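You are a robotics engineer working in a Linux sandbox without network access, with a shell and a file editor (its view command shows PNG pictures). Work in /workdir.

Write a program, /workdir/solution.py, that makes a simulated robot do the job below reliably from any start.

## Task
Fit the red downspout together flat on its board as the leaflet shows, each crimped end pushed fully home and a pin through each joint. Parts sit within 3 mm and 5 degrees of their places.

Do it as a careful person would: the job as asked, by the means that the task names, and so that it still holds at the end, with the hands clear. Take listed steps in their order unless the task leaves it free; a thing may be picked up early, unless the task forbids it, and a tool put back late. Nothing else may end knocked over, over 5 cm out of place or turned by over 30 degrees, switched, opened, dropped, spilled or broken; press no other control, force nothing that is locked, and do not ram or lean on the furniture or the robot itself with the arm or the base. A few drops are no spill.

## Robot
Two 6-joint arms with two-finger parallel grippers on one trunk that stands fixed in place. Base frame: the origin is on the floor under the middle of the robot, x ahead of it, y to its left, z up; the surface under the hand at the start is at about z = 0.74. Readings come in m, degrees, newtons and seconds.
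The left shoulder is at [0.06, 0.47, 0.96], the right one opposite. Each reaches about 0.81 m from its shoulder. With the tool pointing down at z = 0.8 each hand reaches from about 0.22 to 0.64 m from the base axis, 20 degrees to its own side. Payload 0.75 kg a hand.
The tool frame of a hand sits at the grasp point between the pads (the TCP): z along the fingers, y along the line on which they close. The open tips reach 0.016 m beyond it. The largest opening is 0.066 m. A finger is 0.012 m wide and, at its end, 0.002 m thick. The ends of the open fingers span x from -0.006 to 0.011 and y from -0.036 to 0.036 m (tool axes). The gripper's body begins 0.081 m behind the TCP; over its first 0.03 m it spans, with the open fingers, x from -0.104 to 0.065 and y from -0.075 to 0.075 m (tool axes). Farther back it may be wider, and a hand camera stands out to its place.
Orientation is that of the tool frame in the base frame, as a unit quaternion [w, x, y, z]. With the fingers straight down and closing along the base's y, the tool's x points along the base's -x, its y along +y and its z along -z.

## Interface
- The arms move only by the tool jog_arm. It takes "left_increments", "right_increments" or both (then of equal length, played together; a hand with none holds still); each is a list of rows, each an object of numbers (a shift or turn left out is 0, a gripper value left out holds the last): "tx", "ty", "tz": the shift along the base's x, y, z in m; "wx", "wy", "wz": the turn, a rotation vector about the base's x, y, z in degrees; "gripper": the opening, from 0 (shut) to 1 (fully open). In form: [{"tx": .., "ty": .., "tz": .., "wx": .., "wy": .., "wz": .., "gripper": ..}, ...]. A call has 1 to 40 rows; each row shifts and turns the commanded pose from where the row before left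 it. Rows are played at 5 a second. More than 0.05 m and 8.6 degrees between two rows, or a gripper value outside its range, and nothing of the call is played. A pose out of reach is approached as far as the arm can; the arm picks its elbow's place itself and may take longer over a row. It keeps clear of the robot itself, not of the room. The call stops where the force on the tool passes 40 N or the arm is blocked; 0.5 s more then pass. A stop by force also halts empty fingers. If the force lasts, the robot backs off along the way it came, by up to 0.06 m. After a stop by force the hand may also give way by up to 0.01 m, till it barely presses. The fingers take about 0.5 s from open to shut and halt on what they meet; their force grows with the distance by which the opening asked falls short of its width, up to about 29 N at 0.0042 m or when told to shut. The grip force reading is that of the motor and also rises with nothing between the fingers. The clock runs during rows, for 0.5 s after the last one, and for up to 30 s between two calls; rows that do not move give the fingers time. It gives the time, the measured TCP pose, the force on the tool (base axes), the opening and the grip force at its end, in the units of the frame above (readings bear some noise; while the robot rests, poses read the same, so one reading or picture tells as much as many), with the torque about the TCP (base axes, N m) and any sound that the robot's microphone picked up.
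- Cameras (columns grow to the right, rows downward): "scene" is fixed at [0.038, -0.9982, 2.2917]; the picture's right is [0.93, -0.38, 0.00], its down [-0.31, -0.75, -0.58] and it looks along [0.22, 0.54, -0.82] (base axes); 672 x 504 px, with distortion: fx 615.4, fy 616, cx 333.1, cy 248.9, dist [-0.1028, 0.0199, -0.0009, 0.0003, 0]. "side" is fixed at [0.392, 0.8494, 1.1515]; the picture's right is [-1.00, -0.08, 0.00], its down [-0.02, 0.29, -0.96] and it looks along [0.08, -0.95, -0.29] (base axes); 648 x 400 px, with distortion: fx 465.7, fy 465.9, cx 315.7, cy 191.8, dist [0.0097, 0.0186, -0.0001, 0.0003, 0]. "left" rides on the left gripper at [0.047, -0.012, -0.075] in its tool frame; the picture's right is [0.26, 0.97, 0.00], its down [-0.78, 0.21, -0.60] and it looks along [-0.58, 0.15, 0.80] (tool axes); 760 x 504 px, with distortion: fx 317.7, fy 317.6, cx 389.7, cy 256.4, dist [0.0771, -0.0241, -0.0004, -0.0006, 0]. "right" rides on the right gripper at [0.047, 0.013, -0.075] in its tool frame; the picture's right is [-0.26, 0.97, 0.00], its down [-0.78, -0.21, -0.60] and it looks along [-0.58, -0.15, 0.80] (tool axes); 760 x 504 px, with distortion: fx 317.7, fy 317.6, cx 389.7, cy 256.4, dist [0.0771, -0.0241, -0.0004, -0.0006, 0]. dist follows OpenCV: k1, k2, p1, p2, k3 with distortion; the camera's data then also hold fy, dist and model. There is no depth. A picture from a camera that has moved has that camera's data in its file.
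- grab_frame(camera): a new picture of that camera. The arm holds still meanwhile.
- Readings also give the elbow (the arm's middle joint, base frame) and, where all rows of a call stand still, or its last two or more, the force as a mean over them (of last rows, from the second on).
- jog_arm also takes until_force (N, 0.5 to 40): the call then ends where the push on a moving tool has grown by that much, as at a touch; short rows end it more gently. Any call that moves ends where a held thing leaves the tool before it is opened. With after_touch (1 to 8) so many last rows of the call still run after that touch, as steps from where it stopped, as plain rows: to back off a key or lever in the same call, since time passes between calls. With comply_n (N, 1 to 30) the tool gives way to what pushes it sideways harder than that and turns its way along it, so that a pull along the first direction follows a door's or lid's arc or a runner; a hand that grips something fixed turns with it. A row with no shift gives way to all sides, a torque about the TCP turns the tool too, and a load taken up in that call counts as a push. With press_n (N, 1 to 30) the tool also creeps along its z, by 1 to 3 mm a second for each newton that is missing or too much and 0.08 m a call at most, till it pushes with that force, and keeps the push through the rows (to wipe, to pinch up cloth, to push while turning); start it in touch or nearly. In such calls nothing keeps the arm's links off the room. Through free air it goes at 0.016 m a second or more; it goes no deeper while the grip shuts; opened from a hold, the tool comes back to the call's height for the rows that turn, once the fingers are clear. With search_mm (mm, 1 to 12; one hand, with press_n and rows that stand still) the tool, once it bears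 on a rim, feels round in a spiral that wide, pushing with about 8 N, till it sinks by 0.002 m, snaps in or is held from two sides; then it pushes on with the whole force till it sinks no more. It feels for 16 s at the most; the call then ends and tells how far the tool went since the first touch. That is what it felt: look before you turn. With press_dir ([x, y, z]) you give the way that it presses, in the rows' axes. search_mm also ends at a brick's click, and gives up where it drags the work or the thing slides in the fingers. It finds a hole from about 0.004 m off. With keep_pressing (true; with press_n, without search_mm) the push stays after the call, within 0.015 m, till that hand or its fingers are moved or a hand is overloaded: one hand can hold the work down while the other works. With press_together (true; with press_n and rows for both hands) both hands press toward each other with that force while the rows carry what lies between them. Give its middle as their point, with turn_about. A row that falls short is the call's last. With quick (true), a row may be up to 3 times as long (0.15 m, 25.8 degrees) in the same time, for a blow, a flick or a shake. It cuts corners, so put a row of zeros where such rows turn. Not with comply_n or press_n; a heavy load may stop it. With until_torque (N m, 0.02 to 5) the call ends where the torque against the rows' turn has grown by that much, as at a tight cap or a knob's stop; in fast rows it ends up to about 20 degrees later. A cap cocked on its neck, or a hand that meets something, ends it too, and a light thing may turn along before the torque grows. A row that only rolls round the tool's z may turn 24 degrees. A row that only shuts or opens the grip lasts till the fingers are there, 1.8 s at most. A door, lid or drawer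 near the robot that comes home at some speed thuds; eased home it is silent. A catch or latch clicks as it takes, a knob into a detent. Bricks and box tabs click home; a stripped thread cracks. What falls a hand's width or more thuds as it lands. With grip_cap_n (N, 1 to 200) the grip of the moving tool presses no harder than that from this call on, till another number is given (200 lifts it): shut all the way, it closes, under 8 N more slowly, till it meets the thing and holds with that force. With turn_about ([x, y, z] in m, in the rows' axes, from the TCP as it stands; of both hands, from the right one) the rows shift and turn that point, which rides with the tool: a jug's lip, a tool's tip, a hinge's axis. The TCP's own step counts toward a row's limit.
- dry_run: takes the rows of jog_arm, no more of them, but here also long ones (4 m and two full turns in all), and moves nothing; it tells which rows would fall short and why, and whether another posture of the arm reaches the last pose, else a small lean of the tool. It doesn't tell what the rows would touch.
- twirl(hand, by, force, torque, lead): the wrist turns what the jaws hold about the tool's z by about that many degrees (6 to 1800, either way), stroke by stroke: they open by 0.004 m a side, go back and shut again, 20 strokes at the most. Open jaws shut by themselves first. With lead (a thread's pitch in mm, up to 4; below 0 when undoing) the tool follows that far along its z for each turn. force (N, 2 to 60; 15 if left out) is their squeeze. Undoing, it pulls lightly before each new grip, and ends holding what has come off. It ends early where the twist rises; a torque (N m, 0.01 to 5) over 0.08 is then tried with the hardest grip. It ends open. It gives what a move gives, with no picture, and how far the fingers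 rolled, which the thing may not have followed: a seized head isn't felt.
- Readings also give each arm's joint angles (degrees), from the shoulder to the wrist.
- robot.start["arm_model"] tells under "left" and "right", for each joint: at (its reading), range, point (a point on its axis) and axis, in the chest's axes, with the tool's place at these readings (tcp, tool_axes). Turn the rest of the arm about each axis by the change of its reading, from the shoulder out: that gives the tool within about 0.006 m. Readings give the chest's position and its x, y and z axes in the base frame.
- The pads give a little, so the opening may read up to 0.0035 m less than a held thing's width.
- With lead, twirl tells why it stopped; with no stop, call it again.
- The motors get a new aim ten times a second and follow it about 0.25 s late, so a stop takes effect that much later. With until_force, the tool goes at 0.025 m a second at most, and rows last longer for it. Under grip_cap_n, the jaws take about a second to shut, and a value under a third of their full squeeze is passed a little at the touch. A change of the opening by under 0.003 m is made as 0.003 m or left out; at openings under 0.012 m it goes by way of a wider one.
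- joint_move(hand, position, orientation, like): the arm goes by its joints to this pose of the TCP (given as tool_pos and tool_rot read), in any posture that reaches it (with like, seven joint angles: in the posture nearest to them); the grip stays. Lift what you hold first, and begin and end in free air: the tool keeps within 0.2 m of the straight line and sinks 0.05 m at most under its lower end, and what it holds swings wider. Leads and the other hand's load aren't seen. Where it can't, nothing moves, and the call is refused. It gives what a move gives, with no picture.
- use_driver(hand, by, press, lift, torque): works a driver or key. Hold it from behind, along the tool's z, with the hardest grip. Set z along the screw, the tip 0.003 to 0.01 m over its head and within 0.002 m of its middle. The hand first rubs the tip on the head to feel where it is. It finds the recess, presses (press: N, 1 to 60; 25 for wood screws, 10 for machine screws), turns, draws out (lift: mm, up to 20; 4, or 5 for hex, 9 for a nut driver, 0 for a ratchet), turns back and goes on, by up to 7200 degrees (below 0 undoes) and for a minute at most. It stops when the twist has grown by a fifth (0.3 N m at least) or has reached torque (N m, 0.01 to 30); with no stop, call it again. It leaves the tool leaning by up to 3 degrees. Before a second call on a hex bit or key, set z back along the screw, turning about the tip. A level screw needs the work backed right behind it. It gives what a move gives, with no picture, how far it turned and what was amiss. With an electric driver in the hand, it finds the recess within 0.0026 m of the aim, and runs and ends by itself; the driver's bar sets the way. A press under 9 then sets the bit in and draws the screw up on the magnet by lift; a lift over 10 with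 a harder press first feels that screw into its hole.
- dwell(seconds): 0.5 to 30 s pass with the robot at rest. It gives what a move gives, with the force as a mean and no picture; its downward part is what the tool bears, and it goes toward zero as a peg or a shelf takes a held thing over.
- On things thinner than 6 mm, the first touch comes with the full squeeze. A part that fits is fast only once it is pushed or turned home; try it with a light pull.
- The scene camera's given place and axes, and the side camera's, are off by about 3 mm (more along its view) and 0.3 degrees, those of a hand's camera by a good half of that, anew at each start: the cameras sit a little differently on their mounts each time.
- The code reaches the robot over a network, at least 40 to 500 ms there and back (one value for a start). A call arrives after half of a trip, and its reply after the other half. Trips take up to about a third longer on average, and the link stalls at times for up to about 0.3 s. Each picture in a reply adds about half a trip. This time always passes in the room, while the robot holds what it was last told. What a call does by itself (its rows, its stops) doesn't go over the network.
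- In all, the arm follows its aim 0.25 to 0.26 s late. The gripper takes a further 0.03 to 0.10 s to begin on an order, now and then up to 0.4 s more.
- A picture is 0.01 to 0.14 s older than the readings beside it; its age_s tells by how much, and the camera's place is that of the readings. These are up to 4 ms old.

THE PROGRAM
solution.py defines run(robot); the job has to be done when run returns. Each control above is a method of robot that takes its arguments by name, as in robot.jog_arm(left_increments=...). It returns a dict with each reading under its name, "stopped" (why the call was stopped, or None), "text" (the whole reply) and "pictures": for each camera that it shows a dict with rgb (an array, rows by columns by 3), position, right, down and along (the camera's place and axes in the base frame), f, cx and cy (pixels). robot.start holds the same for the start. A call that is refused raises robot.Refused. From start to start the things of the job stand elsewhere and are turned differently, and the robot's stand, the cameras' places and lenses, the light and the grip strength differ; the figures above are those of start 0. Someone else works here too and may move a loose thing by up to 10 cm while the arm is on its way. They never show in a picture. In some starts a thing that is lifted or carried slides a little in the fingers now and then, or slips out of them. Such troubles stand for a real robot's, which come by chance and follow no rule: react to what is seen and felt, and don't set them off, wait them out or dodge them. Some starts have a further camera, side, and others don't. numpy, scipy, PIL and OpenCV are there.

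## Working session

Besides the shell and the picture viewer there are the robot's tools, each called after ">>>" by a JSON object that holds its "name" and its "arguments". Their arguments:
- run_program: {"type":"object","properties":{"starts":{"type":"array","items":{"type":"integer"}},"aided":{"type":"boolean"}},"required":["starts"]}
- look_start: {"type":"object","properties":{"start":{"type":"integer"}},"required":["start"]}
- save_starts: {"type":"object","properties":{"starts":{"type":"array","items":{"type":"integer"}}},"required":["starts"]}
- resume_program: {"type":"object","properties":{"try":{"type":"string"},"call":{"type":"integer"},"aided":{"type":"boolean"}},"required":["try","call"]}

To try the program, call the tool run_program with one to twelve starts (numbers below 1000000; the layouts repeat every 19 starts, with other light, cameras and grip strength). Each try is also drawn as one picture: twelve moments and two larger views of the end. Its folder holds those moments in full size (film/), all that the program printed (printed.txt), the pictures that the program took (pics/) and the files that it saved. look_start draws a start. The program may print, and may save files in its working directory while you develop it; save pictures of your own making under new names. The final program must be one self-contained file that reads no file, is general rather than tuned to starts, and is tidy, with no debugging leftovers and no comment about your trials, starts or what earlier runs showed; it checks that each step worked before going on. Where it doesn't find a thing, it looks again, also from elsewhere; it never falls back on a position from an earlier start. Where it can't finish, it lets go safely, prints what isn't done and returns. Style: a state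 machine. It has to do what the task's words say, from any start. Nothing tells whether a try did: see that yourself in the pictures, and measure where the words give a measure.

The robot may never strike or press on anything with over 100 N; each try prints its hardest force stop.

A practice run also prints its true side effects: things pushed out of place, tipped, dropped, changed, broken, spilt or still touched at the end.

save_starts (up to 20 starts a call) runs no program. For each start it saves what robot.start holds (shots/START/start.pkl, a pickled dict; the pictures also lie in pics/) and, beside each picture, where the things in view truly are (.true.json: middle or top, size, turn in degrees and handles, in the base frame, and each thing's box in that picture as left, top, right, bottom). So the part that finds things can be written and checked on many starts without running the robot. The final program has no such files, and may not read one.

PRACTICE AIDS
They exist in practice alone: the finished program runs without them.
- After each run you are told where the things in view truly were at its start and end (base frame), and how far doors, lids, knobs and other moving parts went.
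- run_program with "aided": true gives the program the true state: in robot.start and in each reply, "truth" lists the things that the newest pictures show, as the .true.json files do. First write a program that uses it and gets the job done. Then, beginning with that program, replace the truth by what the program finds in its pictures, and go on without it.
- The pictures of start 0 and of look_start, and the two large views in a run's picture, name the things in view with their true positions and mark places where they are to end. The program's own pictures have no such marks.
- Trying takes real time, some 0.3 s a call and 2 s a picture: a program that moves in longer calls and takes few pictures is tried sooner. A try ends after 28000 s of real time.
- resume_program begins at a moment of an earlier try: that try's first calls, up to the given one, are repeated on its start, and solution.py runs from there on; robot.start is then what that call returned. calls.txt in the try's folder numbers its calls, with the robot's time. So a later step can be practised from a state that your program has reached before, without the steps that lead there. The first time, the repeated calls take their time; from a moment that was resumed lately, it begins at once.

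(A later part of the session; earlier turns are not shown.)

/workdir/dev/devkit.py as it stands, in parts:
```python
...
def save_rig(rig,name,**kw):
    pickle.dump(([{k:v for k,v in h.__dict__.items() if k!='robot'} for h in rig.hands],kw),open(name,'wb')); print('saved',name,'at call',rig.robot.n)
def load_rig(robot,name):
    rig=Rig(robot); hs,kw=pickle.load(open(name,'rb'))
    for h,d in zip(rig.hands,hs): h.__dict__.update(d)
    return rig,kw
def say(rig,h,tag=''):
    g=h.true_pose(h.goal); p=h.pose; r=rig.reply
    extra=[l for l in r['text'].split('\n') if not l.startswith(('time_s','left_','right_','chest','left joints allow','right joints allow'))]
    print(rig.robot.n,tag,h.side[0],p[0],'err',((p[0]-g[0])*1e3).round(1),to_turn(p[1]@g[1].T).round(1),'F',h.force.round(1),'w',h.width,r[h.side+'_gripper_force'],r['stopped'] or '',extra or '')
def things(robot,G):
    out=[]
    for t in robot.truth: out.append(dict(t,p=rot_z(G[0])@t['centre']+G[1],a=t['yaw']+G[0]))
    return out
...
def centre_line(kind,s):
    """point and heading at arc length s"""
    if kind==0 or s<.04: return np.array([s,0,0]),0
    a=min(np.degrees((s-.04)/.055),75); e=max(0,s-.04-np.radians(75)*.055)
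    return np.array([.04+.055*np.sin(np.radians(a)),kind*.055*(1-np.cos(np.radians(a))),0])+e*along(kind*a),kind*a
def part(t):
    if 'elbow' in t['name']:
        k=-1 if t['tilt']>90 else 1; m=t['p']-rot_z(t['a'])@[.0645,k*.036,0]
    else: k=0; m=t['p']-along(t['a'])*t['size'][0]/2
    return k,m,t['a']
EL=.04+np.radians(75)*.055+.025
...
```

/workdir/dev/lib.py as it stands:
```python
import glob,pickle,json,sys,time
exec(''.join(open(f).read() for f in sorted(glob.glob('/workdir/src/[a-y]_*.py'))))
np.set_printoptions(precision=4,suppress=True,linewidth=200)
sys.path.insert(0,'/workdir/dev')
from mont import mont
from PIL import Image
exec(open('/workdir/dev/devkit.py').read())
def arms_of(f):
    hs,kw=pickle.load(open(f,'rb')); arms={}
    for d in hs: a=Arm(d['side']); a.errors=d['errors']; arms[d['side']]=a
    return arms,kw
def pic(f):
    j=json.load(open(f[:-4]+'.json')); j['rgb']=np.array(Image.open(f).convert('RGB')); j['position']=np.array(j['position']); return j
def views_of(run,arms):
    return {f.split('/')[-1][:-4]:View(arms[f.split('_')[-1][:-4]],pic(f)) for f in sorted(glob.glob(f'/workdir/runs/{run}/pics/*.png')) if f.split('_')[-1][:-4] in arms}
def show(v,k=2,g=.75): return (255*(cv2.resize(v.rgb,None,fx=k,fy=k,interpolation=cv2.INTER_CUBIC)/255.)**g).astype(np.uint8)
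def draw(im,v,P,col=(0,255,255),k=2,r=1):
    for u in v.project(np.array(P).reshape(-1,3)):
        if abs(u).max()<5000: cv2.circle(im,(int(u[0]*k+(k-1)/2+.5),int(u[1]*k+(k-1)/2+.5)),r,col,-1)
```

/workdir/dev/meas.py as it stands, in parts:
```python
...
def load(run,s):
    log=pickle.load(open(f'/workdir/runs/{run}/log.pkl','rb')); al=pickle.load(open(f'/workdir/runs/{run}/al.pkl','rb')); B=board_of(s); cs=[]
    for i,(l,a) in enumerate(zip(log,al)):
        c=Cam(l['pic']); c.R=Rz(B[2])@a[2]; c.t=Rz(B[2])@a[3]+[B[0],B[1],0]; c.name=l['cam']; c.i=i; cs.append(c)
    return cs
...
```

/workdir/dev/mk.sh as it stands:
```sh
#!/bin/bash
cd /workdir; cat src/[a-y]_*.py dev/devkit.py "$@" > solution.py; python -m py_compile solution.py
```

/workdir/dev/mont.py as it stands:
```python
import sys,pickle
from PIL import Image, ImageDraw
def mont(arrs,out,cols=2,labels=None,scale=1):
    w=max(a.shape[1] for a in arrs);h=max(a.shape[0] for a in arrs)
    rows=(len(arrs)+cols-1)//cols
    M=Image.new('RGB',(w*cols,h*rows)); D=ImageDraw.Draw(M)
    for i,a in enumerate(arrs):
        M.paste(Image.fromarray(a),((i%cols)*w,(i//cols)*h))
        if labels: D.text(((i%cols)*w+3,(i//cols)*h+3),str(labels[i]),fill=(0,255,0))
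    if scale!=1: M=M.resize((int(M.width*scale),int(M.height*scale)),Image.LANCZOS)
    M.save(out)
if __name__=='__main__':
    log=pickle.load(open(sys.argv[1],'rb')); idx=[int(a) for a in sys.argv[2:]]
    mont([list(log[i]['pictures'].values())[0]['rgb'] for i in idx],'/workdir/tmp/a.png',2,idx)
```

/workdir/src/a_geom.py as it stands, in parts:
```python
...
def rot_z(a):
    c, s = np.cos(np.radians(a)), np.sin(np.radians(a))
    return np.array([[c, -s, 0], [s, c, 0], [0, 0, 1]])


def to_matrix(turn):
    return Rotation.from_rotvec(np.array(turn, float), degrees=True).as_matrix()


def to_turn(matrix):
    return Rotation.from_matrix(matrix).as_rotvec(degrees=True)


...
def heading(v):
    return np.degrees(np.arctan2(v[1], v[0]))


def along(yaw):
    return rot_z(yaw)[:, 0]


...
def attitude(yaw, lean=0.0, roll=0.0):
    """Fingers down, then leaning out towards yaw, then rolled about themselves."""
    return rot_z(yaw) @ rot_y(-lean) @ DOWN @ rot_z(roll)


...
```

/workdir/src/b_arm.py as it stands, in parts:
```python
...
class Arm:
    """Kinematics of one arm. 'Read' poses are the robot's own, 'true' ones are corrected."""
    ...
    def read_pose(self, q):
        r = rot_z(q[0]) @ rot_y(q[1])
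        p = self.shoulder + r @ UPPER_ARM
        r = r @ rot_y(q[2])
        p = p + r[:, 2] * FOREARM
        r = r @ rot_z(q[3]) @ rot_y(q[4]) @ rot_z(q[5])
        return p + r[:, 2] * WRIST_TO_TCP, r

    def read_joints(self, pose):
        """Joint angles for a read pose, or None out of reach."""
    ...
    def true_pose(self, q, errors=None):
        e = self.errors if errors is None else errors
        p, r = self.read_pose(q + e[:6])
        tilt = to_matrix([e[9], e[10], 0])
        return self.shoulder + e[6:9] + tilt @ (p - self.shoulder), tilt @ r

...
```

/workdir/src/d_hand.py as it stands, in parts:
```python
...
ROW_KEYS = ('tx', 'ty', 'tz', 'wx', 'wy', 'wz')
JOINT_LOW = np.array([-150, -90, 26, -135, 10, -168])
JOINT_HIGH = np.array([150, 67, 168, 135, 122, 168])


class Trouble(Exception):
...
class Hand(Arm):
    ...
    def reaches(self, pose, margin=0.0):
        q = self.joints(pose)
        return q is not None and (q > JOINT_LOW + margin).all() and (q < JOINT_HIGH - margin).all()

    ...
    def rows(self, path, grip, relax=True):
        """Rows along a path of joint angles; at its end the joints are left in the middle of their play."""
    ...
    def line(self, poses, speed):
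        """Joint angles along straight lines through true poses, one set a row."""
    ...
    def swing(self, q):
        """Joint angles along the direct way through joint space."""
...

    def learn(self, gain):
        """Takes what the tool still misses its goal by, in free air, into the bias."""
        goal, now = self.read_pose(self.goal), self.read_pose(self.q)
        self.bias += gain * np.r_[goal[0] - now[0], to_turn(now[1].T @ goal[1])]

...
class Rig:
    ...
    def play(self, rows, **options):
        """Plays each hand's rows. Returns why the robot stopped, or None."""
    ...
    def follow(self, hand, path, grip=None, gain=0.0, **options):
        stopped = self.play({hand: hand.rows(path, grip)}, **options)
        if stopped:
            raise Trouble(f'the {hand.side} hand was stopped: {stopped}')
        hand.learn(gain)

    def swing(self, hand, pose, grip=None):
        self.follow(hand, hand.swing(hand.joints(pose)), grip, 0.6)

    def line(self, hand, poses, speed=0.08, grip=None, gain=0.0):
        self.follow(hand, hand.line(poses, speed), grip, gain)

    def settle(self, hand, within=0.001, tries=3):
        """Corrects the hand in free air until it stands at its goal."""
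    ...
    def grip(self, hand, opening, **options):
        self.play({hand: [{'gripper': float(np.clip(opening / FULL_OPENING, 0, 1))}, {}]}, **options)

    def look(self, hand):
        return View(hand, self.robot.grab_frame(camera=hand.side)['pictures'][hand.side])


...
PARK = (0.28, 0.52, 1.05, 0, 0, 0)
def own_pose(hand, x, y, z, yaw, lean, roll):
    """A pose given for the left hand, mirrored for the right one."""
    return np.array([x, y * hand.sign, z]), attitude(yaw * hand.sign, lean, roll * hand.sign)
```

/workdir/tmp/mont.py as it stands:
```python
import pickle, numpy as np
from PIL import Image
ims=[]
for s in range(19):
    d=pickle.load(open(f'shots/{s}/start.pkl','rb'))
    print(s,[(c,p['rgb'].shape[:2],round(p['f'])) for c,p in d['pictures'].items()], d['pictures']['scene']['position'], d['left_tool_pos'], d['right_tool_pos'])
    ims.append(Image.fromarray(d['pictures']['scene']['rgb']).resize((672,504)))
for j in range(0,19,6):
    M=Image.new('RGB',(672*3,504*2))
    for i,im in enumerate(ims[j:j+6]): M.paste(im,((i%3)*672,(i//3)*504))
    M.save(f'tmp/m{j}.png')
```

>>> {"name": "resume_program", "arguments": {"try": "011_start0", "call": 66, "aided": true}}

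```text
start 0: the program ran to its end; ended at 194 s after 35 calls; force stops 0; side effects: spout knee is still touched; picture: runs/012_start0/film.png
truly, at the start (base frame, m): red elbow middle [0.363, 0.259, 0.792], turned -176.0 degrees; short red pipe middle [0.508, -0.043, 0.792], turned -88.0 degrees; red elbow middle [0.584, 0.293, 0.792], turned -15.0 degrees; long red pipe middle [0.635, -0.089, 0.792], turned -90.0 degrees; red elbow middle [0.599, -0.41, 0.792], turned -90.0 degrees; medium red pipe middle [0.382, -0.459, 0.792], turned -14.0 degrees; sheet pin middle [0.55, 0.173, 0.758], turned 60.0 degrees; sheet pin middle [0.582, -0.093, 0.758], turned -135.0 degrees; sheet pin middle [0.566, -0.21, 0.758], turned 57.0 degrees; sheet pin middle [0.583, -0.004, 0.758], turned -89.0 degrees; sheet pin middle [0.47, 0.039, 0.758], turned 66.0 degrees; downspout kit board middle [0.5, -0.05, 0.755], turned -90.0 degrees
truly, at the end (base frame, m): red elbow middle [0.363, 0.259, 0.792], turned -176.0 degrees; short red pipe middle [0.508, -0.043, 0.792], turned -88.0 degrees; red elbow middle [0.604, 0.074, 0.792], turned -15.0 degrees; long red pipe middle [0.639, -0.101, 0.792], turned -86.0 degrees; red elbow middle [0.599, -0.41, 0.792], turned -90.0 degrees; medium red pipe middle [0.382, -0.459, 0.792], turned -14.0 degrees; sheet pin middle [0.574, 0.215, 0.759], turned 60.0 degrees; sheet pin middle [0.577, -0.098, 0.759], turned -135.0 degrees; sheet pin middle [0.562, -0.217, 0.759], turned 57.0 degrees; sheet pin middle [0.582, -0.011, 0.758], turned -89.0 degrees; sheet pin middle [0.473, 0.046, 0.759], turned 66.0 degrees; downspout kit board middle [0.5, -0.05, 0.755], turned -90.0 degrees; orange crew t-shirt middle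 [0.833, -0.353, 0.784], its own corners (two of the hem, then the upper outer ends) [[0.927, -0.345, 0.743], [0.823, -0.372, 0.742], [0.914, -0.224, 0.752], [0.902, -0.412, 0.741]], the middle of its top edge [0.723, -0.321, 0.744], 12% lying open; downspout leaflet middle [0.931, 0.094, 0.873], turned -86.0 degrees
rr [ 1.1  3.3 15.1] [ 1.  -1.4  0.1] F [-6.2 -3.3  3.1] w 0.0 23.4  
13 -0.015 r [ 0.6316 -0.1297  0.8508] err [ 3.4  4.5 20. ] [ 0.9 -1.7  0.1] F [-10.4  -6.4   6.4] w 0.0 22.8  
     [(0.607, 0.056, 0.792, -15.0, 180), (0.635, -0.092, 0.792, -89.0, 0)]
saved rig.pkl at call 14
15 0 l [0.5813 0.0936 0.8107] err [1.3 1.6 0.7] [ 0.2 -0.   0.4] F [-6.5  5.4 -0.9] w 0.0564 28.6  
15  r [ 0.6318 -0.1296  0.8507] err [ 3.6  4.6 19.9] [ 0.7 -1.8  0.2] F [-9.1 -5.1  5.4] w 0.0 22.5  
     [(0.607, 0.05, 0.793, -14.0, 180), (0.635, -0.092, 0.792, -89.0, 0)]
17 -0.005 l [0.5819 0.0892 0.8106] err [1.9 2.2 0.6] [ 0.1 -0.1  0.5] F [-0.1  1.9 -1.5] w 0.0564 28.9  
17  r [ 0.632  -0.1295  0.8506] err [ 3.8  4.7 19.8] [ 0.7 -1.7  0.2] F [-8.2 -5.4  5.9] w 0.0 22.8  
     [(0.608, 0.046, 0.792, -14.0, 180), (0.636, -0.092, 0.792, -89.0, 0)]
19 -0.01 l [0.5846 0.0891 0.8104] err [4.6 7.2 0.4] [0.4 0.  0.9] F [-5.6  6.6 -0.1] w 0.0564 28.5  
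19  r [ 0.6325 -0.1298  0.8508] err [ 4.3  4.4 20. ] [ 1.1 -1.7 -0. ] F [-2.7 -3.4  4.5] w 0.0 22.2  
     [(0.61, 0.046, 0.792, -14.0, 180), (0.637, -0.092, 0.792, -90.0, 0)]
21 -0.015 l [0.5867 0.087  0.8102] err [ 6.8 10.   0.2] [0.2 0.1 1.3] F [-4.1  6.  -0.5] w 0.0564 28.4  
21  r [ 0.6339 -0.1311  0.8507] err [ 5.7  3.  19.8] [ 1.2 -1.9 -0.2] F [ 0.  -0.7  4.5] w 0.0 22.9  
     [(0.613, 0.044, 0.792, -14.0, 180), (0.638, -0.095, 0.792, -91.0, 0)]
23 -0.02 l [0.5873 0.0859 0.8107] err [ 7.4 13.9  0.7] [0.3 0.1 1.5] F [-1.3  3.9  1.1] w 0.0564 28.5  
23  r [ 0.6344 -0.1321  0.8505] err [ 6.2  2.  19.6] [ 1.2 -1.9 -0.3] F [-0.9 -2.   5.3] w 0.0 22.8  
     [(0.614, 0.043, 0.792, -13.0, 180), (0.639, -0.096, 0.792, -91.0, 0)]
25 -0.025 l [0.5896 0.0831 0.8109] err [ 9.6 16.1  0.9] [0.4 0.2 1.6] F [-10.7  12.2  -0.7] w 0.0564 28.5  
25  r [ 0.6358 -0.1339  0.8505] err [ 7.6  0.2 19.6] [ 1.2 -1.9 -0.5] F [-0.5 -1.   5.2] w 0.0 22.7  
     [(0.616, 0.04, 0.793, -13.0, 180), (0.641, -0.098, 0.792, -91.0, 0)]
27 -0.03 l [0.5932 0.0781 0.8103] err [13.2 16.1  0.3] [ 0.4 -0.2  1.8] F [ 6.1 -1.3  2.7] w 0.0564 28.3  
27  r [ 0.638  -0.1373  0.8507] err [ 9.8 -3.2 19.8] [ 1.2 -2.  -0.8] F [ 0.8 -1.7  5.6] w 0.0 22.3  
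     [(0.62, 0.035, 0.793, -13.0, 180), (0.645, -0.103, 0.792, -91.0, 0)]
     [(0.61, 0.049, 0.792, -14.0, 180), (0.641, -0.102, 0.792, -87.0, 0)]
34 pull l [0.5788 0.1173 0.8097] err [-1.2 -4.7 -0.3] [-0.2 -0.2 -0.2] F [ 6.5 -6.   0.4] w 0.0564 28.7  
     [(0.604, 0.074, 0.792, -15.0, 180), (0.639, -0.101, 0.792, -86.0, 0)]
```

```bash
cd /workdir; cat runs/012_start0/printed.txt | cut -c1-200
```

```text
1 0.02 l [0.5805 0.1136 0.8117] err [0.5 1.6 1.7] [ 0.2 -0.   0.3] F [-8.3  6.3  0.6] w 0.0567 29.3  
2 0.006 l [0.5827 0.1002 0.8101] err [2.8 2.2 0.1] [ 0.1 -0.3  0.2] F [ 1.9 -0.9 -0.8] w 0.0567 29.2  
7  r [ 0.6278 -0.1323  0.8579] err [-0.4  1.8  0.1] [ 0.3 -0.2  0. ] F [ 0.4  0.3 -1.2] w 0.0 23.3  
     [(0.607, 0.056, 0.792, -15.0, 180), (0.635, -0.092, 0.792, -89.0, 0)]
9 0.004 r [ 0.628  -0.1325  0.8549] err [-0.2  1.6  5.1] [ 0.2 -0.4  0. ] F [-1.6 -1.2  0.5] w 0.0 22.8  
10 0 r [ 0.6269 -0.133   0.851 ] err [-1.3  1.1  5.2] [ 0.2 -0.4  0.1] F [-6.8 -4.5 -1.2] w 0.0 22.6  
11 -0.005 r [ 0.6288 -0.1315  0.8509] err [ 0.6  2.6 10.1] [ 0.7 -1.1  0.1] F [4.3 1.9 1.7] w 0.0 23.2  
12 -0.01 r [ 0.6293 -0.1309  0.8509] err [ 1.1  3.3 15.1] [ 1.  -1.4  0.1] F [-6.2 -3.3  3.1] w 0.0 23.4  
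13 -0.015 r [ 0.6316 -0.1297  0.8508] err [ 3.4  4.5 20. ] [ 0.9 -1.7  0.1] F [-10.4  -6.4   6.4] w 0.0 22.8  
     [(0.607, 0.056, 0.792, -15.0, 180), (0.635, -0.092, 0.792, -89.0, 0)]
saved rig.pkl at call 14
15 0 l [0.5813 0.0936 0.8107] err [1.3 1.6 0.7] [ 0.2 -0.   0.4] F [-6.5  5.4 -0.9] w 0.0564 28.6  
15  r [ 0.6318 -0.1296  0.8507] err [ 3.6  4.6 19.9] [ 0.7 -1.8  0.2] F [-9.1 -5.1  5.4] w 0.0 22.5  
     [(0.607, 0.05, 0.793, -14.0, 180), (0.635, -0.092, 0.792, -89.0, 0)]
17 -0.005 l [0.5819 0.0892 0.8106] err [1.9 2.2 0.6] [ 0.1 -0.1  0.5] F [-0.1  1.9 -1.5] w 0.0564 28.9  
17  r [ 0.632  -0.1295  0.8506] err [ 3.8  4.7 19.8] [ 0.7 -1.7  0.2] F [-8.2 -5.4  5.9] w 0.0 22.8  
     [(0.608, 0.046, 0.792, -14.0, 180), (0.636, -0.092, 0.792, -89.0, 0)]
19 -0.01 l [0.5846 0.0891 0.8104] err [4.6 7.2 0.4] [0.4 0.  0.9] F [-5.6  6.6 -0.1] w 0.0564 28.5  
19  r [ 0.6325 -0.1298  0.8508] err [ 4.3  4.4 20. ] [ 1.1 -1.7 -0. ] F [-2.7 -3.4  4.5] w 0.0 22.2  
     [(0.61, 0.046, 0.792, -14.0, 180), (0.637, -0.092, 0.792, -90.0, 0)]
21 -0.015 l [0.5867 0.087  0.8102] err [ 6.8 10.   0.2] [0.2 0.1 1.3] F [-4.1  6.  -0.5] w 0.0564 28.4  
21  r [ 0.6339 -0.1311  0.8507] err [ 5.7  3.  19.8] [ 1.2 -1.9 -0.2] F [ 0.  -0.7  4.5] w 0.0 22.9  
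     [(0.613, 0.044, 0.792, -14.0, 180), (0.638, -0.095, 0.792, -91.0, 0)]
23 -0.02 l [0.5873 0.0859 0.8107] err [ 7.4 13.9  0.7] [0.3 0.1 1.5] F [-1.3  3.9  1.1] w 0.0564 28.5  
23  r [ 0.6344 -0.1321  0.8505] err [ 6.2  2.  19.6] [ 1.2 -1.9 -0.3] F [-0.9 -2.   5.3] w 0.0 22.8  
     [(0.614, 0.043, 0.792, -13.0, 180), (0.639, -0.096, 0.792, -91.0, 0)]
25 -0.025 l [0.5896 0.0831 0.8109] err [ 9.6 16.1  0.9] [0.4 0.2 1.6] F [-10.7  12.2  -0.7] w 0.0564 28.5  
25  r [ 0.6358 -0.1339  0.8505] err [ 7.6  0.2 19.6] [ 1.2 -1.9 -0.5] F [-0.5 -1.   5.2] w 0.0 22.7  
     [(0.616, 0.04, 0.793, -13.0, 180), (0.641, -0.098, 0.792, -91.0, 0)]
27 -0.03 l [0.5932 0.0781 0.8103] err [13.2 16.1  0.3] [ 0.4 -0.2  1.8] F [ 6.1 -1.3  2.7] w 0.0564 28.3  
27  r [ 0.638  -0.1373  0.8507] err [ 9.8 -3.2 19.8] [ 1.2 -2.  -0.8] F [ 0.8 -1.7  5.6] w 0.0 22.3  
     [(0.62, 0.035, 0.793, -13.0, 180), (0.645, -0.103, 0.792, -91.0, 0)]
     [(0.61, 0.049, 0.792, -14.0, 180), (0.641, -0.102, 0.792, -87.0, 0)]
34 pull l [0.5788 0.1173 0.8097] err [-1.2 -4.7 -0.3] [-0.2 -0.2 -0.2] F [ 6.5 -6.   0.4] w 0.0564 28.7  
     [(0.604, 0.074, 0.792, -15.0, 180), (0.639, -0.101, 0.792, -86.0, 0)]
```

```bash
cd /workdir; cat > tmp/t.py <<'E'
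import sys; sys.path.insert(0,'/workdir/dev')
from lib import *
def jac(a,q):
    p,r=a.read_pose(q); J=[]
    for d in np.eye(6)*.01:
        p2,r2=a.read_pose(q+d); J.append(np.r_[p2-p,np.radians(to_turn(r2@r.T))]/np.radians(.01))
    return np.array(J).T
for run,src in(('012_start0','011_start0'),('011_start0','008_start0'),('010_start0','008_start0')):
  hs,kw=pickle.load(open(f'runs/{src}/rig.pkl','rb')); log=pickle.load(open(f'runs/{run}/log.pkl','rb'))
  for d in hs:
    h=d['side']; a=Arm(h); p,R=d['command']; D=[]
    for n,k,kw,r in log:
        if k!='jog_arm' or r['stopped']: continue
        for row in kw.get(h+'_increments',[]):
            v=np.array([row.get(x,0) for x in ROW_KEYS]); p=p+v[:3]; R=to_matrix(v[3:])@R
        q=np.array(r[h+'_joint angles'],float)[[0,1,3,4,5,6]]; q[[0,3,5]]*=-a.sign
        D.append(np.r_[a.read_joints((p,R))-q,-jac(a,q).T@np.r_[r[h+'_force'],r[h+'_wrist_torque']]])
    D=np.array(D)
    if np.ptp(D[:,0])<.5: continue
    print(run,h)
    if run=='012_start0': print(D.round(2))
    for j in range(6): k,c=np.polyfit(np.radians(D[:,j]),D[:,6+j],1); print('  ',j,'K %.1f'%k,'corr %.2f'%np.corrcoef(D[:,j],D[:,6+j])[0,1],'range %.1f'%np.ptp(D[:,j]))
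E
python tmp/t.py
```

```text
012_start0 left
[[-0.26  0.05 -1.54  0.12  0.22 -0.18 -0.37 -1.1  -2.77  0.1  -1.79  0.02]
 [-0.4  -0.12 -1.71 -0.1   0.85 -0.19 -0.19 -0.12  0.37 -0.12  0.38 -0.04]
 [-0.4  -0.12 -1.71 -0.    0.75 -0.19  0.07 -0.61 -0.01  0.01  0.23 -0.02]
 [-0.4  -0.12 -1.71 -0.    0.75 -0.19  0.19 -0.52 -0.03  0.02  0.2  -0.01]
 [-0.4  -0.12 -1.71 -0.    0.75 -0.19 -0.5  -0.3   0.15 -0.11  0.21  0.03]
 [-0.4  -0.12 -1.71 -0.    0.75 -0.19 -0.48 -1.   -0.4  -0.03  0.    0.03]
 [-0.3  -0.12 -1.71  0.1   0.75 -0.19 -0.18 -0.48 -0.02 -0.03  0.15  0.03]
 [-0.3  -0.12 -1.71  0.1   0.75 -0.19  0.15 -0.32  0.1   0.07  0.17  0.04]
 [-0.3  -0.12 -1.71  0.1   0.65 -0.19 -0.16 -0.55 -0.12 -0.    0.08  0.03]
 [-0.3  -0.12 -1.71  0.1   0.65 -0.19  0.06 -0.06  0.11  0.    0.12  0.01]
 [-0.3  -0.12 -1.71  0.1   0.65 -0.19 -0.67 -0.53 -0.16 -0.16  0.01  0.  ]
 [-0.3  -0.12 -1.71  0.1   0.65 -0.19  0.03 -0.72 -0.23  0.01  0.04  0.  ]
 [-0.27 -0.09 -1.59  0.01  0.37  0.05 -0.5  -1.78 -2.63  0.07 -1.59  0.08]
 [-0.37 -0.17 -1.43  0.01  0.36  0.05 -1.07 -1.34 -1.08 -0.18 -0.6   0.04]
 [-0.85 -0.01 -1.96 -0.09  0.48 -0.03 -1.31 -1.24 -2.25 -0.21 -1.51 -0.04]
 [-1.14 -0.01 -2.07 -0.01  0.65  0.11 -1.58 -1.16 -1.84 -0.12 -1.16  0.07]
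 [-1.51  0.54 -2.88 -0.03  0.87 -0.02 -1.51  0.15 -0.56 -0.29 -0.65 -0.03]
 [-1.69  0.35 -2.61  0.04  0.64 -0.14 -2.3  -2.84 -4.4  -0.22 -3.04 -0.02]
 [-1.86 -0.17 -1.68 -0.3   0.48 -0.02 -1.5   2.55  2.33 -0.27  1.14 -0.02]
 [-0.37 -0.59 -0.99  0.31  0.67 -0.25  0.03 -0.13  1.14 -0.05  0.84  0.06]
 [-0.37 -0.59 -0.99  0.31  0.67 -0.25 -0.36  0.25  1.15 -0.14  0.78  0.03]
 [ 0.17 -0.37 -1.38  0.32  0.85 -0.19  0.79  1.28  2.49  0.03  1.35  0.01]]
   0 K 71.1 corr 0.87 range 2.0
   1 K -97.5 corr -0.39 range 1.1
   2 K 113.2 corr 0.51 range 1.9
   3 K 20.8 corr 0.45 range 0.6
   4 K 173.6 corr 0.48 range 0.6
   5 K 2.9 corr 0.15 range 0.4
012_start0 right
[[ 1.01  0.44  0.39 -1.18 -1.07  1.25 -0.08 -0.28 -0.74 -0.06 -0.25 -0.02]
 [ 1.01  0.44  0.39 -1.18 -1.07  1.25 -0.18  0.16  0.16 -0.15 -0.02  0.01]
 [ 0.08 -1.26  0.89 -1.3  -0.77  0.63 -0.26  2.38  3.08 -0.17  1.97 -0.07]
 [ 0.03 -0.59 -0.44 -1.49 -0.36  1.35 -0.86 -1.01 -2.19 -0.22 -1.46 -0.07]
 [ 0.3  -0.88 -0.3  -1.6   0.02  1.53 -0.47 -0.14 -0.04 -0.08 -0.01 -0.  ]
 [ 0.62 -0.87 -0.9  -1.53 -0.32  1.46  0.63 -1.22 -1.61  0.2  -0.88  0.05]
 [ 0.43 -0.83 -0.93 -1.73  0.19  1.45 -0.04 -0.71 -0.32  0.   -0.01  0.  ]
 [ 0.43 -0.35 -0.96 -1.46 -0.15  1.39  0.09  0.07 -0.35  0.05 -0.34  0.05]
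 [ 0.33 -0.05 -1.45 -1.48  0.04  1.41  0.24 -1.61 -2.47  0.07 -1.46  0.02]
 [ 0.33  0.24 -1.5  -1.6   0.61  1.44  0.34  1.58  1.81  0.1   0.92  0.04]
 [ 0.33  0.64 -1.28 -1.72  0.39  1.47 -0.23  1.35 -0.5  -0.02 -0.81  0.02]
 [ 0.33  0.55 -0.28 -1.44 -0.32  1.39  0.1   2.95 -0.53  0.04 -1.36  0.04]
 [ 0.23  0.55 -0.18 -1.24 -0.32  1.39 -0.23  2.46 -0.49 -0.01 -1.19  0.06]
 [ 0.23  0.45 -0.18 -1.24 -0.32  1.29  0.27  2.88 -0.12  0.08 -1.01  0.04]
 [ 0.33  0.45 -0.08 -1.54 -0.22  1.29  1.01  2.45  0.66  0.26 -0.3   0.05]
 [ 0.53  0.45 -0.08 -1.64 -0.02  1.39  0.38  2.88  1.62  0.08  0.35  0.02]
 [ 0.63  0.45 -0.18 -1.64  0.08  1.39  0.89  3.26  1.57  0.14  0.19 -0.04]
 [ 0.83  0.45 -0.18 -1.64  0.08  1.39  0.43  3.29  1.75  0.1   0.33  0.  ]
 [ 1.23  0.45 -0.18 -1.54  0.18  1.39  1.26  3.76  2.23  0.24  0.63  0.  ]
 [ 1.03  0.45 -0.18 -1.74  0.08  1.39  0.96  3.97  2.29  0.13  0.56 -0.05]
 [ 0.54 -0.69 -0.73 -1.57  0.06  1.16  0.38 -0.19  1.73  0.02  1.52 -0.05]
 [ 0.54 -0.69 -0.73 -1.57  0.06  1.16  0.1  -0.07  1.45 -0.03  1.24 -0.06]]
   0 K 49.4 corr 0.54 range 1.2
   1 K 100.1 corr 0.60 range 1.9
   2 K 53.7 corr 0.37 range 2.4
   3 K -15.7 corr -0.38 range 0.6
   4 K 18.7 corr 0.14 range 1.7
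   5 K 6.9 corr 0.53 range 0.9
```

```bash
cd /workdir; python - <<'E'
s=open('src/d_hand.py').read()
s=s.replace("""JOINT_HIGH = np.array([150, 67, 168, 135, 122, 168])
""","""JOINT_HIGH = np.array([150, 67, 168, 135, 122, 168])
STIFFNESS = np.array([45.0, 265.0, 227.0, 10.4, 37.0, 10.4])    # of the joints, N m a radian
""")
s=s.replace("""    def learn(self, gain):""","""    def strain(self, force, point):
        \"\"\"How far the joints must be led for the hand to bear with this force on this point.\"\"\"
        p, r = self.pose
        arm = r.T @ (point - p)
        moved = [self.true_pose(self.q + nudge) for nudge in np.eye(6) * 0.01]
        torque = np.array([(p2 + r2 @ arm - point) @ force for p2, r2 in moved]) / np.radians(0.01)
        return np.degrees(torque / STIFFNESS)

    def learn(self, gain):""")
open('src/d_hand.py','w').write(s)
E
cat > dev/x4.py <<'E'
def main(robot):
    rig,kw=load_rig(robot,'/workdir/runs/011_start0/rig.pkl'); robot.truth=kw['truth']; G=kw['G']; T=things(robot,G)
    L=part([t for t in T if 'long' in t['name']][0])
    h=rig.left; gp,ga=centre_line(-1,.025)
    def tool(m,a,dz=0): return m+rot_z(a)@gp+[0,0,dz+.016],attitude(a+ga,27)
    sp,sa=centre_line(-1,EL); a=L[2]-sa; m=L[1]-rot_z(a)@sp; u=along(L[2])
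    def tr():
        robot.grab_frame(camera='scene'); print('    ',[(*t['centre'],t['yaw'],t['tilt']) for t in robot.truth if 'long' in t['name'] or ('elbow' in t['name'] and abs(t['centre'][1])<.2)])
    r=rig.right; R=attitude(L[2]+180,50)
    def hold(z): return L[1]+u*.155+[0,0,.016+z],R
    rig.swing(r,hold(.1)); rig.line(r,[hold(.04)],gain=.7); rig.settle(r); say(rig,r); rig.line(r,[hold(0)],.03); say(rig,r); rig.grip(r,0); say(rig,r); tr()
    for d in (.02,.003): rig.line(h,[tool(m-u*d,a,.002)],.03); say(rig,h,d)
    tr(); save_rig(rig,'rig.pkl',**kw)
    q0={x:x.q.copy() for x in rig.hands}; s={h:h.strain(u,L[1]),r:r.strain(-u,L[1])}; print(s[h],s[r]); f0=0
    for f in (3,6,8,10,12,14,16,19,22):
        rig.play({x:x.rows([q0[x]+s[x]*t for t in np.linspace(f0,f,5)[1:]],None,False) for x in rig.hands}); f0=f
        say(rig,h,f); say(rig,r); tr()
    rig.play({x:x.rows([q0[x]+s[x]*t for t in np.linspace(f0,0,15)[1:]],None) for x in rig.hands}); say(rig,h,0); say(rig,r); tr()
    save_rig(rig,'rig2.pkl',**kw)
    rig.grip(r,.066); rig.line(r,[hold(.06)]); tr()
    rig.line(h,[tool(m-u*.03,a,.002)],.03); say(rig,h,'pull'); tr()
    rig.line(h,[tool(m-u*.09,a,.002)],.03); say(rig,h,'pull'); tr()
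E
dev/mk.sh dev/x4.py
```

```text
(no output)
```

>>> {"name": "resume_program", "arguments": {"try": "011_start0", "call": 66, "aided": true}}

```text
start 0: the program ran to its end; ended at 201 s after 38 calls; force stops 0; side effects: spout knee is still touched; picture: runs/013_start0/film.png
truly, at the start (base frame, m): red elbow middle [0.363, 0.259, 0.792], turned -176.0 degrees; short red pipe middle [0.508, -0.043, 0.792], turned -88.0 degrees; red elbow middle [0.584, 0.293, 0.792], turned -15.0 degrees; long red pipe middle [0.635, -0.089, 0.792], turned -90.0 degrees; red elbow middle [0.599, -0.41, 0.792], turned -90.0 degrees; medium red pipe middle [0.382, -0.459, 0.792], turned -14.0 degrees; sheet pin middle [0.55, 0.173, 0.758], turned 60.0 degrees; sheet pin middle [0.582, -0.093, 0.758], turned -135.0 degrees; sheet pin middle [0.566, -0.21, 0.758], turned 57.0 degrees; sheet pin middle [0.583, -0.004, 0.758], turned -89.0 degrees; sheet pin middle [0.47, 0.039, 0.758], turned 66.0 degrees; downspout kit board middle [0.5, -0.05, 0.755], turned -90.0 degrees
truly, at the end (base frame, m): red elbow middle [0.363, 0.259, 0.792], turned -176.0 degrees; short red pipe middle [0.508, -0.043, 0.792], turned -88.0 degrees; red elbow middle [0.607, 0.14, 0.793], turned -12.0 degrees; long red pipe middle [0.633, -0.076, 0.792], turned -89.0 degrees; red elbow middle [0.599, -0.41, 0.792], turned -90.0 degrees; medium red pipe middle [0.382, -0.459, 0.792], turned -14.0 degrees; sheet pin middle [0.581, 0.227, 0.759], turned -120.0 degrees; sheet pin middle [0.577, -0.098, 0.759], turned -135.0 degrees; sheet pin middle [0.583, 0.0, 0.758], turned -89.0 degrees; sheet pin middle [0.473, 0.046, 0.759], turned 66.0 degrees; downspout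 kit board middle [0.5, -0.05, 0.755], turned -90.0 degrees; orange crew t-shirt middle [0.833, -0.353, 0.784], its own corners (two of the hem, then the upper outer ends) [[0.927, -0.345, 0.743], [0.823, -0.372, 0.742], [0.914, -0.224, 0.752], [0.902, -0.412, 0.741]], the middle of its top edge [0.723, -0.321, 0.744], 12% lying open; downspout leaflet middle [0.931, 0.094, 0.873], turned -86.0 degrees
rr [0. 0. 0.] [0. 0. 0.] F [ 0.6 -0.3  1.8] w 0.0564 28.0 stopped in row 5 (right hand): the arm was blocked; the commanded pose is now the measured one ['stops so far: 5', 'stopped in row 5 (right hand): the arm was blocked; the commanded pose is now the measured one']
26  r [ 0.6375 -0.145   0.8405] err [0. 0. 0.] [0. 0. 0.] F [-0.3 -0.1  0.5] w 0.0564 29.0 stopped in row 5 (right hand): the arm was blocked; the commanded pose is now the measured one ['stops so far: 5', 'stopped in row 5 (right hand): the arm was blocked; the commanded pose is now the measured one']
     [(0.606, 0.046, 0.797, -13.0, 174), (0.635, -0.091, 0.809, -89.0, 6)]
28 22 l [0.5773 0.0862 0.8105] err [0. 0. 0.] [0. 0. 0.] F [10.3 -8.3  0.5] w 0.0564 28.3 stopped in row 5 (left hand): the arm was blocked; the commanded pose is now the measured one ['stops so far: 6', 'stopped in row 5 (left hand): the arm was blocked; the commanded pose is now the measured one']
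28  r [ 0.6351 -0.1482  0.8408] err [0. 0. 0.] [0. 0. 0.] F [10.   1.1  0.4] w 0.0567 29.1 stopped in row 5 (left hand): the arm was blocked; the commanded pose is now the measured one ['stops so far: 6', 'stopped in row 5 (left hand): the arm was blocked; the commanded pose is now the measured one']
     [(0.604, 0.042, 0.797, -13.0, 173), (0.633, -0.095, 0.809, -89.0, 6)]
30 0 l [0.5725 0.0851 0.8097] err [0. 0. 0.] [0. 0. 0.] F [ 5.  -6.4  1.1] w 0.0564 28.6 stopped in row 5 (left hand): the arm was blocked; the commanded pose is now the measured one ['stops so far: 7', 'stopped in row 5 (left hand): the arm was blocked; the commanded pose is now the measured one']
30  r [ 0.6343 -0.1473  0.8428] err [0. 0. 0.] [0. 0. 0.] F [ 9.4 -0.3  0.4] w 0.057 28.9 stopped in row 5 (left hand): the arm was blocked; the commanded pose is now the measured one ['stops so far: 7', 'stopped in row 5 (left hand): the arm was blocked; the commanded pose is now the measured one']
     [(0.6, 0.041, 0.798, -13.0, 173), (0.631, -0.096, 0.81, -88.0, 7)]
saved rig2.pkl at call 31
     [(0.6, 0.041, 0.798, -13.0, 173), (0.632, -0.098, 0.805, -87.0, 4)]
35 pull l [0.5773 0.1212 0.8092] err [-2.7 -0.8 -0.8] [ 0.2  0.3 -0.4] F [-2.5  1.2 -0.5] w 0.0564 28.4  ['stops so far: 7']
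     [(0.605, 0.078, 0.794, -13.0, 178), (0.634, -0.076, 0.793, -89.0, 1)]
37 pull l [0.58   0.1822 0.8091] err [-0.   0.2 -0.9] [ 0.2 -0.3 -0.3] F [ 3.8 -1.7 -0.4] w 0.0564 29.3  ['stops so far: 7']
     [(0.607, 0.139, 0.793, -12.0, 178), (0.633, -0.076, 0.792, -89.0, 0)]
```

```bash
cd /workdir; cat runs/013_start0/printed.txt | cut -c1-200 | head -42
```

```text
5  r [ 0.636  -0.1469  0.8465] err [ 0.9 -1.8 -1.5] [ 0.   0.2 -0.2] F [-10.8  -3.6   1.3] w 0.066 0.0  
6  r [ 0.6352 -0.1466  0.8213] err [ 0.1 -1.6 13.3] [ 0.4 -0.4  0. ] F [3.4 0.4 1.4] w 0.066 0.1  ['right hand out of reach, approached as far as the arm can: row 6 (row 6: joint 2 at its end (1 is at
7  r [ 0.6351 -0.1467  0.8203] err [-0.  -1.6 12.3] [ 0.9 -0.4 -0.2] F [3.  0.4 3.9] w 0.0561 29.6  
     [(0.606, 0.088, 0.794, -15.0, 180), (0.635, -0.089, 0.792, -90.0, 0)]
9 0.02 l [0.5824 0.1154 0.81  ] err [2.4 3.4 0. ] [-0.2  0.1  0.7] F [ 1.4  1.5 -0.4] w 0.0567 28.6  
10 0.003 l [0.5831 0.0988 0.8101] err [3.2 3.8 0.1] [-0.3 -0.1  0.9] F [-4.   5.  -2.1] w 0.0567 29.0  
     [(0.609, 0.055, 0.792, -14.0, 180), (0.635, -0.089, 0.792, -90.0, 0)]
saved rig.pkl at call 11
[-0.7315 -0.0233 -0.0478 -0.5207 -0.2566  0.211 ] [ 0.7325 -0.01   -0.0148  0.8025 -0.0066  0.0009]
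12 3 l [0.5805 0.0939 0.8104] err [12.4 20.  -1.5] [ 1.  -0.   1.7] F [-2.1  8.  -1.5] w 0.0564 28.7  
12  r [ 0.6311 -0.1455  0.8221] err [  8.9 -25.4  -5.2] [-1.2  0.2 -1.8] F [ 7.8 -4.3 -2.2] w 0.0561 28.7  
     [(0.606, 0.05, 0.793, -15.0, 179), (0.631, -0.088, 0.794, -90.0, 1)]
14 6 l [0.5819 0.0936 0.8105] err [30.  43.9 -3.2] [ 1.9 -0.2  4. ] F [7.7 5.6 1.3] w 0.0564 29.0  
14  r [ 0.6322 -0.1461  0.8248] err [ 24.  -52.   -9.5] [-2.1 -0.2 -4. ] F [17.1 -8.7 -3.7] w 0.0561 28.6  
     [(0.607, 0.05, 0.793, -15.0, 179), (0.632, -0.089, 0.796, -91.0, 2)]
16 8 l [0.582  0.0937 0.8109] err [41.4 59.7 -4.2] [2.2 0.2 6.1] F [ 1.6 15.3  0.6] w 0.0564 28.6  
16  r [ 0.6335 -0.1454  0.8295] err [ 35.3 -68.2  -9.7] [-2.8 -0.5 -5.6] F [  6.  -15.4  -2.4] w 0.0561 29.2  
     [(0.608, 0.05, 0.794, -14.0, 178), (0.633, -0.088, 0.8, -91.0, 3)]
18 10 l [0.5823 0.0934 0.8106] err [0. 0. 0.] [0. 0. 0.] F [ 4.3 -4.1  1.5] w 0.0564 28.9 stopped in row 5 (right hand): the arm was blocked; the commanded pose is now the measured one ['stops so far:
18  r [ 0.6348 -0.1454  0.8304] err [0. 0. 0.] [0. 0. 0.] F [-6.5 -1.7  0.4] w 0.0561 28.8 stopped in row 5 (right hand): the arm was blocked; the commanded pose is now the measured one ['stops so far
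     [(0.608, 0.049, 0.794, -14.0, 177), (0.634, -0.089, 0.8, -90.0, 3)]
20 12 l [0.5814 0.0935 0.8109] err [0. 0. 0.] [0. 0. 0.] F [ 5.9 -3.9  0.1] w 0.0564 28.7 stopped in row 4 (left hand): the arm was blocked; the commanded pose is now the measured one ['right hand out
20  r [ 0.6374 -0.144   0.8322] err [0. 0. 0.] [0. 0. 0.] F [ 0.7  0.2 -0.8] w 0.0564 28.9 stopped in row 4 (left hand): the arm was blocked; the commanded pose is now the measured one ['right hand ou
     [(0.608, 0.05, 0.795, -13.0, 177), (0.636, -0.088, 0.802, -89.0, 3)]
22 14 l [0.58  0.091 0.812] err [0. 0. 0.] [0. 0. 0.] F [ 3.7 -3.2 -1.4] w 0.0564 28.9 stopped in row 5 (right hand): the arm was blocked; the commanded pose is now the measured one ['stops so far: 3'
22  r [ 0.6387 -0.145   0.8369] err [0. 0. 0.] [0. 0. 0.] F [ 3.9 -0.2  0.2] w 0.0567 28.8 stopped in row 5 (right hand): the arm was blocked; the commanded pose is now the measured one ['stops so far
     [(0.607, 0.047, 0.797, -13.0, 176), (0.636, -0.091, 0.805, -89.0, 5)]
24 16 l [0.5794 0.0915 0.8107] err [0. 0. 0.] [0. 0. 0.] F [ 1.7 -3.4  0.7] w 0.0564 28.5 stopped in row 5 (right hand): the arm was blocked; the commanded pose is now the measured one ['stops so far:
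24  r [ 0.6392 -0.1441  0.8383] err [0. 0. 0.] [0. 0. 0.] F [11.1  2.5 -2.2] w 0.0567 28.8 stopped in row 5 (right hand): the arm was blocked; the commanded pose is now the measured one ['stops so far
     [(0.607, 0.047, 0.797, -13.0, 174), (0.637, -0.09, 0.807, -89.0, 5)]
26 19 l [0.5794 0.0902 0.8103] err [0. 0. 0.] [0. 0. 0.] F [ 0.6 -0.3  1.8] w 0.0564 28.0 stopped in row 5 (right hand): the arm was blocked; the commanded pose is now the measured one ['stops so far:
26  r [ 0.6375 -0.145   0.8405] err [0. 0. 0.] [0. 0. 0.] F [-0.3 -0.1  0.5] w 0.0564 29.0 stopped in row 5 (right hand): the arm was blocked; the commanded pose is now the measured one ['stops so far
     [(0.606, 0.046, 0.797, -13.0, 174), (0.635, -0.091, 0.809, -89.0, 6)]
28 22 l [0.5773 0.0862 0.8105] err [0. 0. 0.] [0. 0. 0.] F [10.3 -8.3  0.5] w 0.0564 28.3 stopped in row 5 (left hand): the arm was blocked; the commanded pose is now the measured one ['stops so far: 
28  r [ 0.6351 -0.1482  0.8408] err [0. 0. 0.] [0. 0. 0.] F [10.   1.1  0.4] w 0.0567 29.1 stopped in row 5 (left hand): the arm was blocked; the commanded pose is now the measured one ['stops so far:
     [(0.604, 0.042, 0.797, -13.0, 173), (0.633, -0.095, 0.809, -89.0, 6)]
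30 0 l [0.5725 0.0851 0.8097] err [0. 0. 0.] [0. 0. 0.] F [ 5.  -6.4  1.1] w 0.0564 28.6 stopped in row 5 (left hand): the arm was blocked; the commanded pose is now the measured one ['stops so far: 7
30  r [ 0.6343 -0.1473  0.8428] err [0. 0. 0.] [0. 0. 0.] F [ 9.4 -0.3  0.4] w 0.057 28.9 stopped in row 5 (left hand): the arm was blocked; the commanded pose is now the measured one ['stops so far: 
     [(0.6, 0.041, 0.798, -13.0, 173), (0.631, -0.096, 0.81, -88.0, 7)]
saved rig2.pkl at call 31
     [(0.6, 0.041, 0.798, -13.0, 173), (0.632, -0.098, 0.805, -87.0, 4)]
35 pull l [0.5773 0.1212 0.8092] err [-2.7 -0.8 -0.8] [ 0.2  0.3 -0.4] F [-2.5  1.2 -0.5] w 0.0564 28.4  ['stops so far: 7']
```

```bash
cd /workdir; grep -m3 "out of reach" runs/013_start0/printed.txt | cut -c120-700; cat > dev/x5.py <<'E'
def main(robot):
    rig,kw=load_rig(robot,'/workdir/runs/011_start0/rig.pkl'); robot.truth=kw['truth']; G=kw['G']; T=things(robot,G)
    L=part([t for t in T if 'long' in t['name']][0])
    h=rig.left; gp,ga=centre_line(-1,.025)
    def tool(m,a,dz=0): return m+rot_z(a)@gp+[0,0,dz+.016],attitude(a+ga,27)
    sp,sa=centre_line(-1,EL); a=L[2]-sa; m=L[1]-rot_z(a)@sp; u=along(L[2])
    def tr():
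        robot.grab_frame(camera='scene'); print('    ',[(*t['centre'],t['yaw'],t['tilt']) for t in robot.truth if 'long' in t['name'] or ('elbow' in t['name'] and abs(t['centre'][1])<.2)])
    r=rig.right; tip=L[1]+u*.14+[0,0,.04]; R=attitude(heading(tip-r.shoulder),30)
    def press(z): return tip+[0,0,z]-R[:,2]*.021,R
    rig.swing(r,press(.08),0); rig.line(r,[press(.01)],gain=.7); rig.line(r,[press(-.025)],.03); say(rig,r)
    for d in (.02,0): rig.line(h,[tool(m-u*d,a,.001)],.03); say(rig,h,d)
    q0=h.q.copy(); s=h.strain(u,L[1])
    rig.follow(h,[q0+s*t for t in np.linspace(0,2.5,5)[1:]]); say(rig,h); tr()
    rig.follow(h,[h.q.copy()]); rig.grip(h,.066); rig.line(h,[tool(m,a,.08)],.05); rig.line(r,[press(.05)]); rig.swing(r,own_pose(r,*PARK)); tr()
    save_rig(rig,'rig.pkl',G=G,truth=robot.truth)
    hole=L[1]+u*.015+[0,0,.04]
    for yaw,lean,back,z in((-40,45,.11,.06),(-40,45,.08,.09),(-35,55,.1,.075)):
        R=attitude(yaw,lean); cam=hole-along(yaw)*back+[0,0,z]; p=cam-R@h.mount[0]
        if h.reaches((p,R)): rig.swing(h,(p,R)); say(rig,h); rig.look(h)
        else: print('no')
E
dev/mk.sh dev/x5.py
```

```text
each, approached as far as the arm can: row 6 (row 6: joint 2 at its end (1 is at the shoulder); short by 0.007 m and 0.0 degrees)']
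 the arm was blocked; the commanded pose is now the measured one ['right hand out of reach, approached as far as the arm can: row 3 (row 3: joint 2 at its end (1 is at the shoulder); short by 0.011 m and 1.0 degrees)', 'stops so far: 2', 'stopped in row 4 (left hand): the arm was blocked; the commanded pose is now the measured one']
: the arm was blocked; the commanded pose is now the measured one ['right hand out of reach, approached as far as the arm can: row 3 (row 3: joint 2 at its end (1 is at the shoulder); short by 0.011 m and 1.0 degrees)', 'stops so far: 2', 'stopped in row 4 (left hand): the arm was blocked; the commanded pose is now the measured one']
```

>>> {"name": "resume_program", "arguments": {"try": "011_start0", "call": 66, "aided": true}}

```text
start 0: the program ran to its end; ended at 184 s after 17 calls; force stops 0; side effects: none; picture: runs/014_start0/film.png
truly, at the start (base frame, m): red elbow middle [0.363, 0.259, 0.792], turned -176.0 degrees; short red pipe middle [0.508, -0.043, 0.792], turned -88.0 degrees; red elbow middle [0.584, 0.293, 0.792], turned -15.0 degrees; long red pipe middle [0.635, -0.089, 0.792], turned -90.0 degrees; red elbow middle [0.599, -0.41, 0.792], turned -90.0 degrees; medium red pipe middle [0.382, -0.459, 0.792], turned -14.0 degrees; sheet pin middle [0.55, 0.173, 0.758], turned 60.0 degrees; sheet pin middle [0.582, -0.093, 0.758], turned -135.0 degrees; sheet pin middle [0.566, -0.21, 0.758], turned 57.0 degrees; sheet pin middle [0.583, -0.004, 0.758], turned -89.0 degrees; sheet pin middle [0.47, 0.039, 0.758], turned 66.0 degrees; downspout kit board middle [0.5, -0.05, 0.755], turned -90.0 degrees
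truly, at the end (base frame, m): red elbow middle [0.364, 0.259, 0.792], turned -176.0 degrees; short red pipe middle [0.508, -0.043, 0.792], turned -88.0 degrees; red elbow middle [0.623, 0.068, 0.792], turned -7.0 degrees; long red pipe middle [0.647, -0.094, 0.792], turned -94.0 degrees; red elbow middle [0.599, -0.41, 0.792], turned -90.0 degrees; medium red pipe middle [0.382, -0.459, 0.792], turned -14.0 degrees; sheet pin middle [0.574, 0.215, 0.759], turned 60.0 degrees; sheet pin middle [0.577, -0.098, 0.759], turned -135.0 degrees; sheet pin middle [0.562, -0.216, 0.759], turned 57.0 degrees; sheet pin middle [0.583, -0.011, 0.759], turned -89.0 degrees; sheet pin middle [0.473, 0.046, 0.759], turned 66.0 degrees; downspout kit board middle [0.5, -0.05, 0.755], turned -90.0 degrees; downspout leaflet middle [0.931, 0.094, 0.873], turned -86.0 degrees; orange crew t-shirt middle [0.833, -0.353, 0.784], its own corners (two of the hem, then the upper outer ends) [[0.927, -0.345, 0.743], [0.823, -0.372, 0.742], [0.914, -0.224, 0.752], [0.902, -0.412, 0.741]], the middle of its top edge [0.723, -0.321, 0.744], 12% lying open
3  r [ 0.6347 -0.1353  0.8535] err [ 8.7  0.1 28.3] [ 1.4 -2.7 -0.3] F [-2.4 -1.1 11.6] w 0.0 22.7  
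4 0.02 l [0.5854 0.1209 0.8107] err [5.4 8.9 1.7] [ 0.2 -0.1  0.8] F [-0.8  2.7 -0.3] w 0.0567 28.8  
5 0 l [0.5955 0.1161 0.8107] err [15.6 24.1  1.7] [0.3 0.1 2.6] F [-9.4 12.1  0.8] w 0.0567 28.8  
6  l [0.5979 0.1143 0.8134] err [14.5 19.6  1.5] [ 0.2 -0.3  2.4] F [4.1 2.3 0.6] w 0.0564 29.0  
     [(0.625, 0.072, 0.796, -12.0, 179), (0.648, -0.094, 0.793, -94.0, 3)]
     [(0.623, 0.068, 0.792, -7.0, 180), (0.647, -0.094, 0.792, -94.0, 0)]
saved rig.pkl at call 13
14  l [0.6245 0.0163 0.8733] err [-0.8 -3.2  1.2] [-0.4 -0.2  0.1] F [-0.9  1.3  0. ] w 0.066 0.1  
no
16  l [0.6333 0.0129 0.8981] err [ 0.1  1.3 -4.3] [0.5 0.5 0.1] F [-1.1  2.1 -1.1] w 0.066 0.1
```

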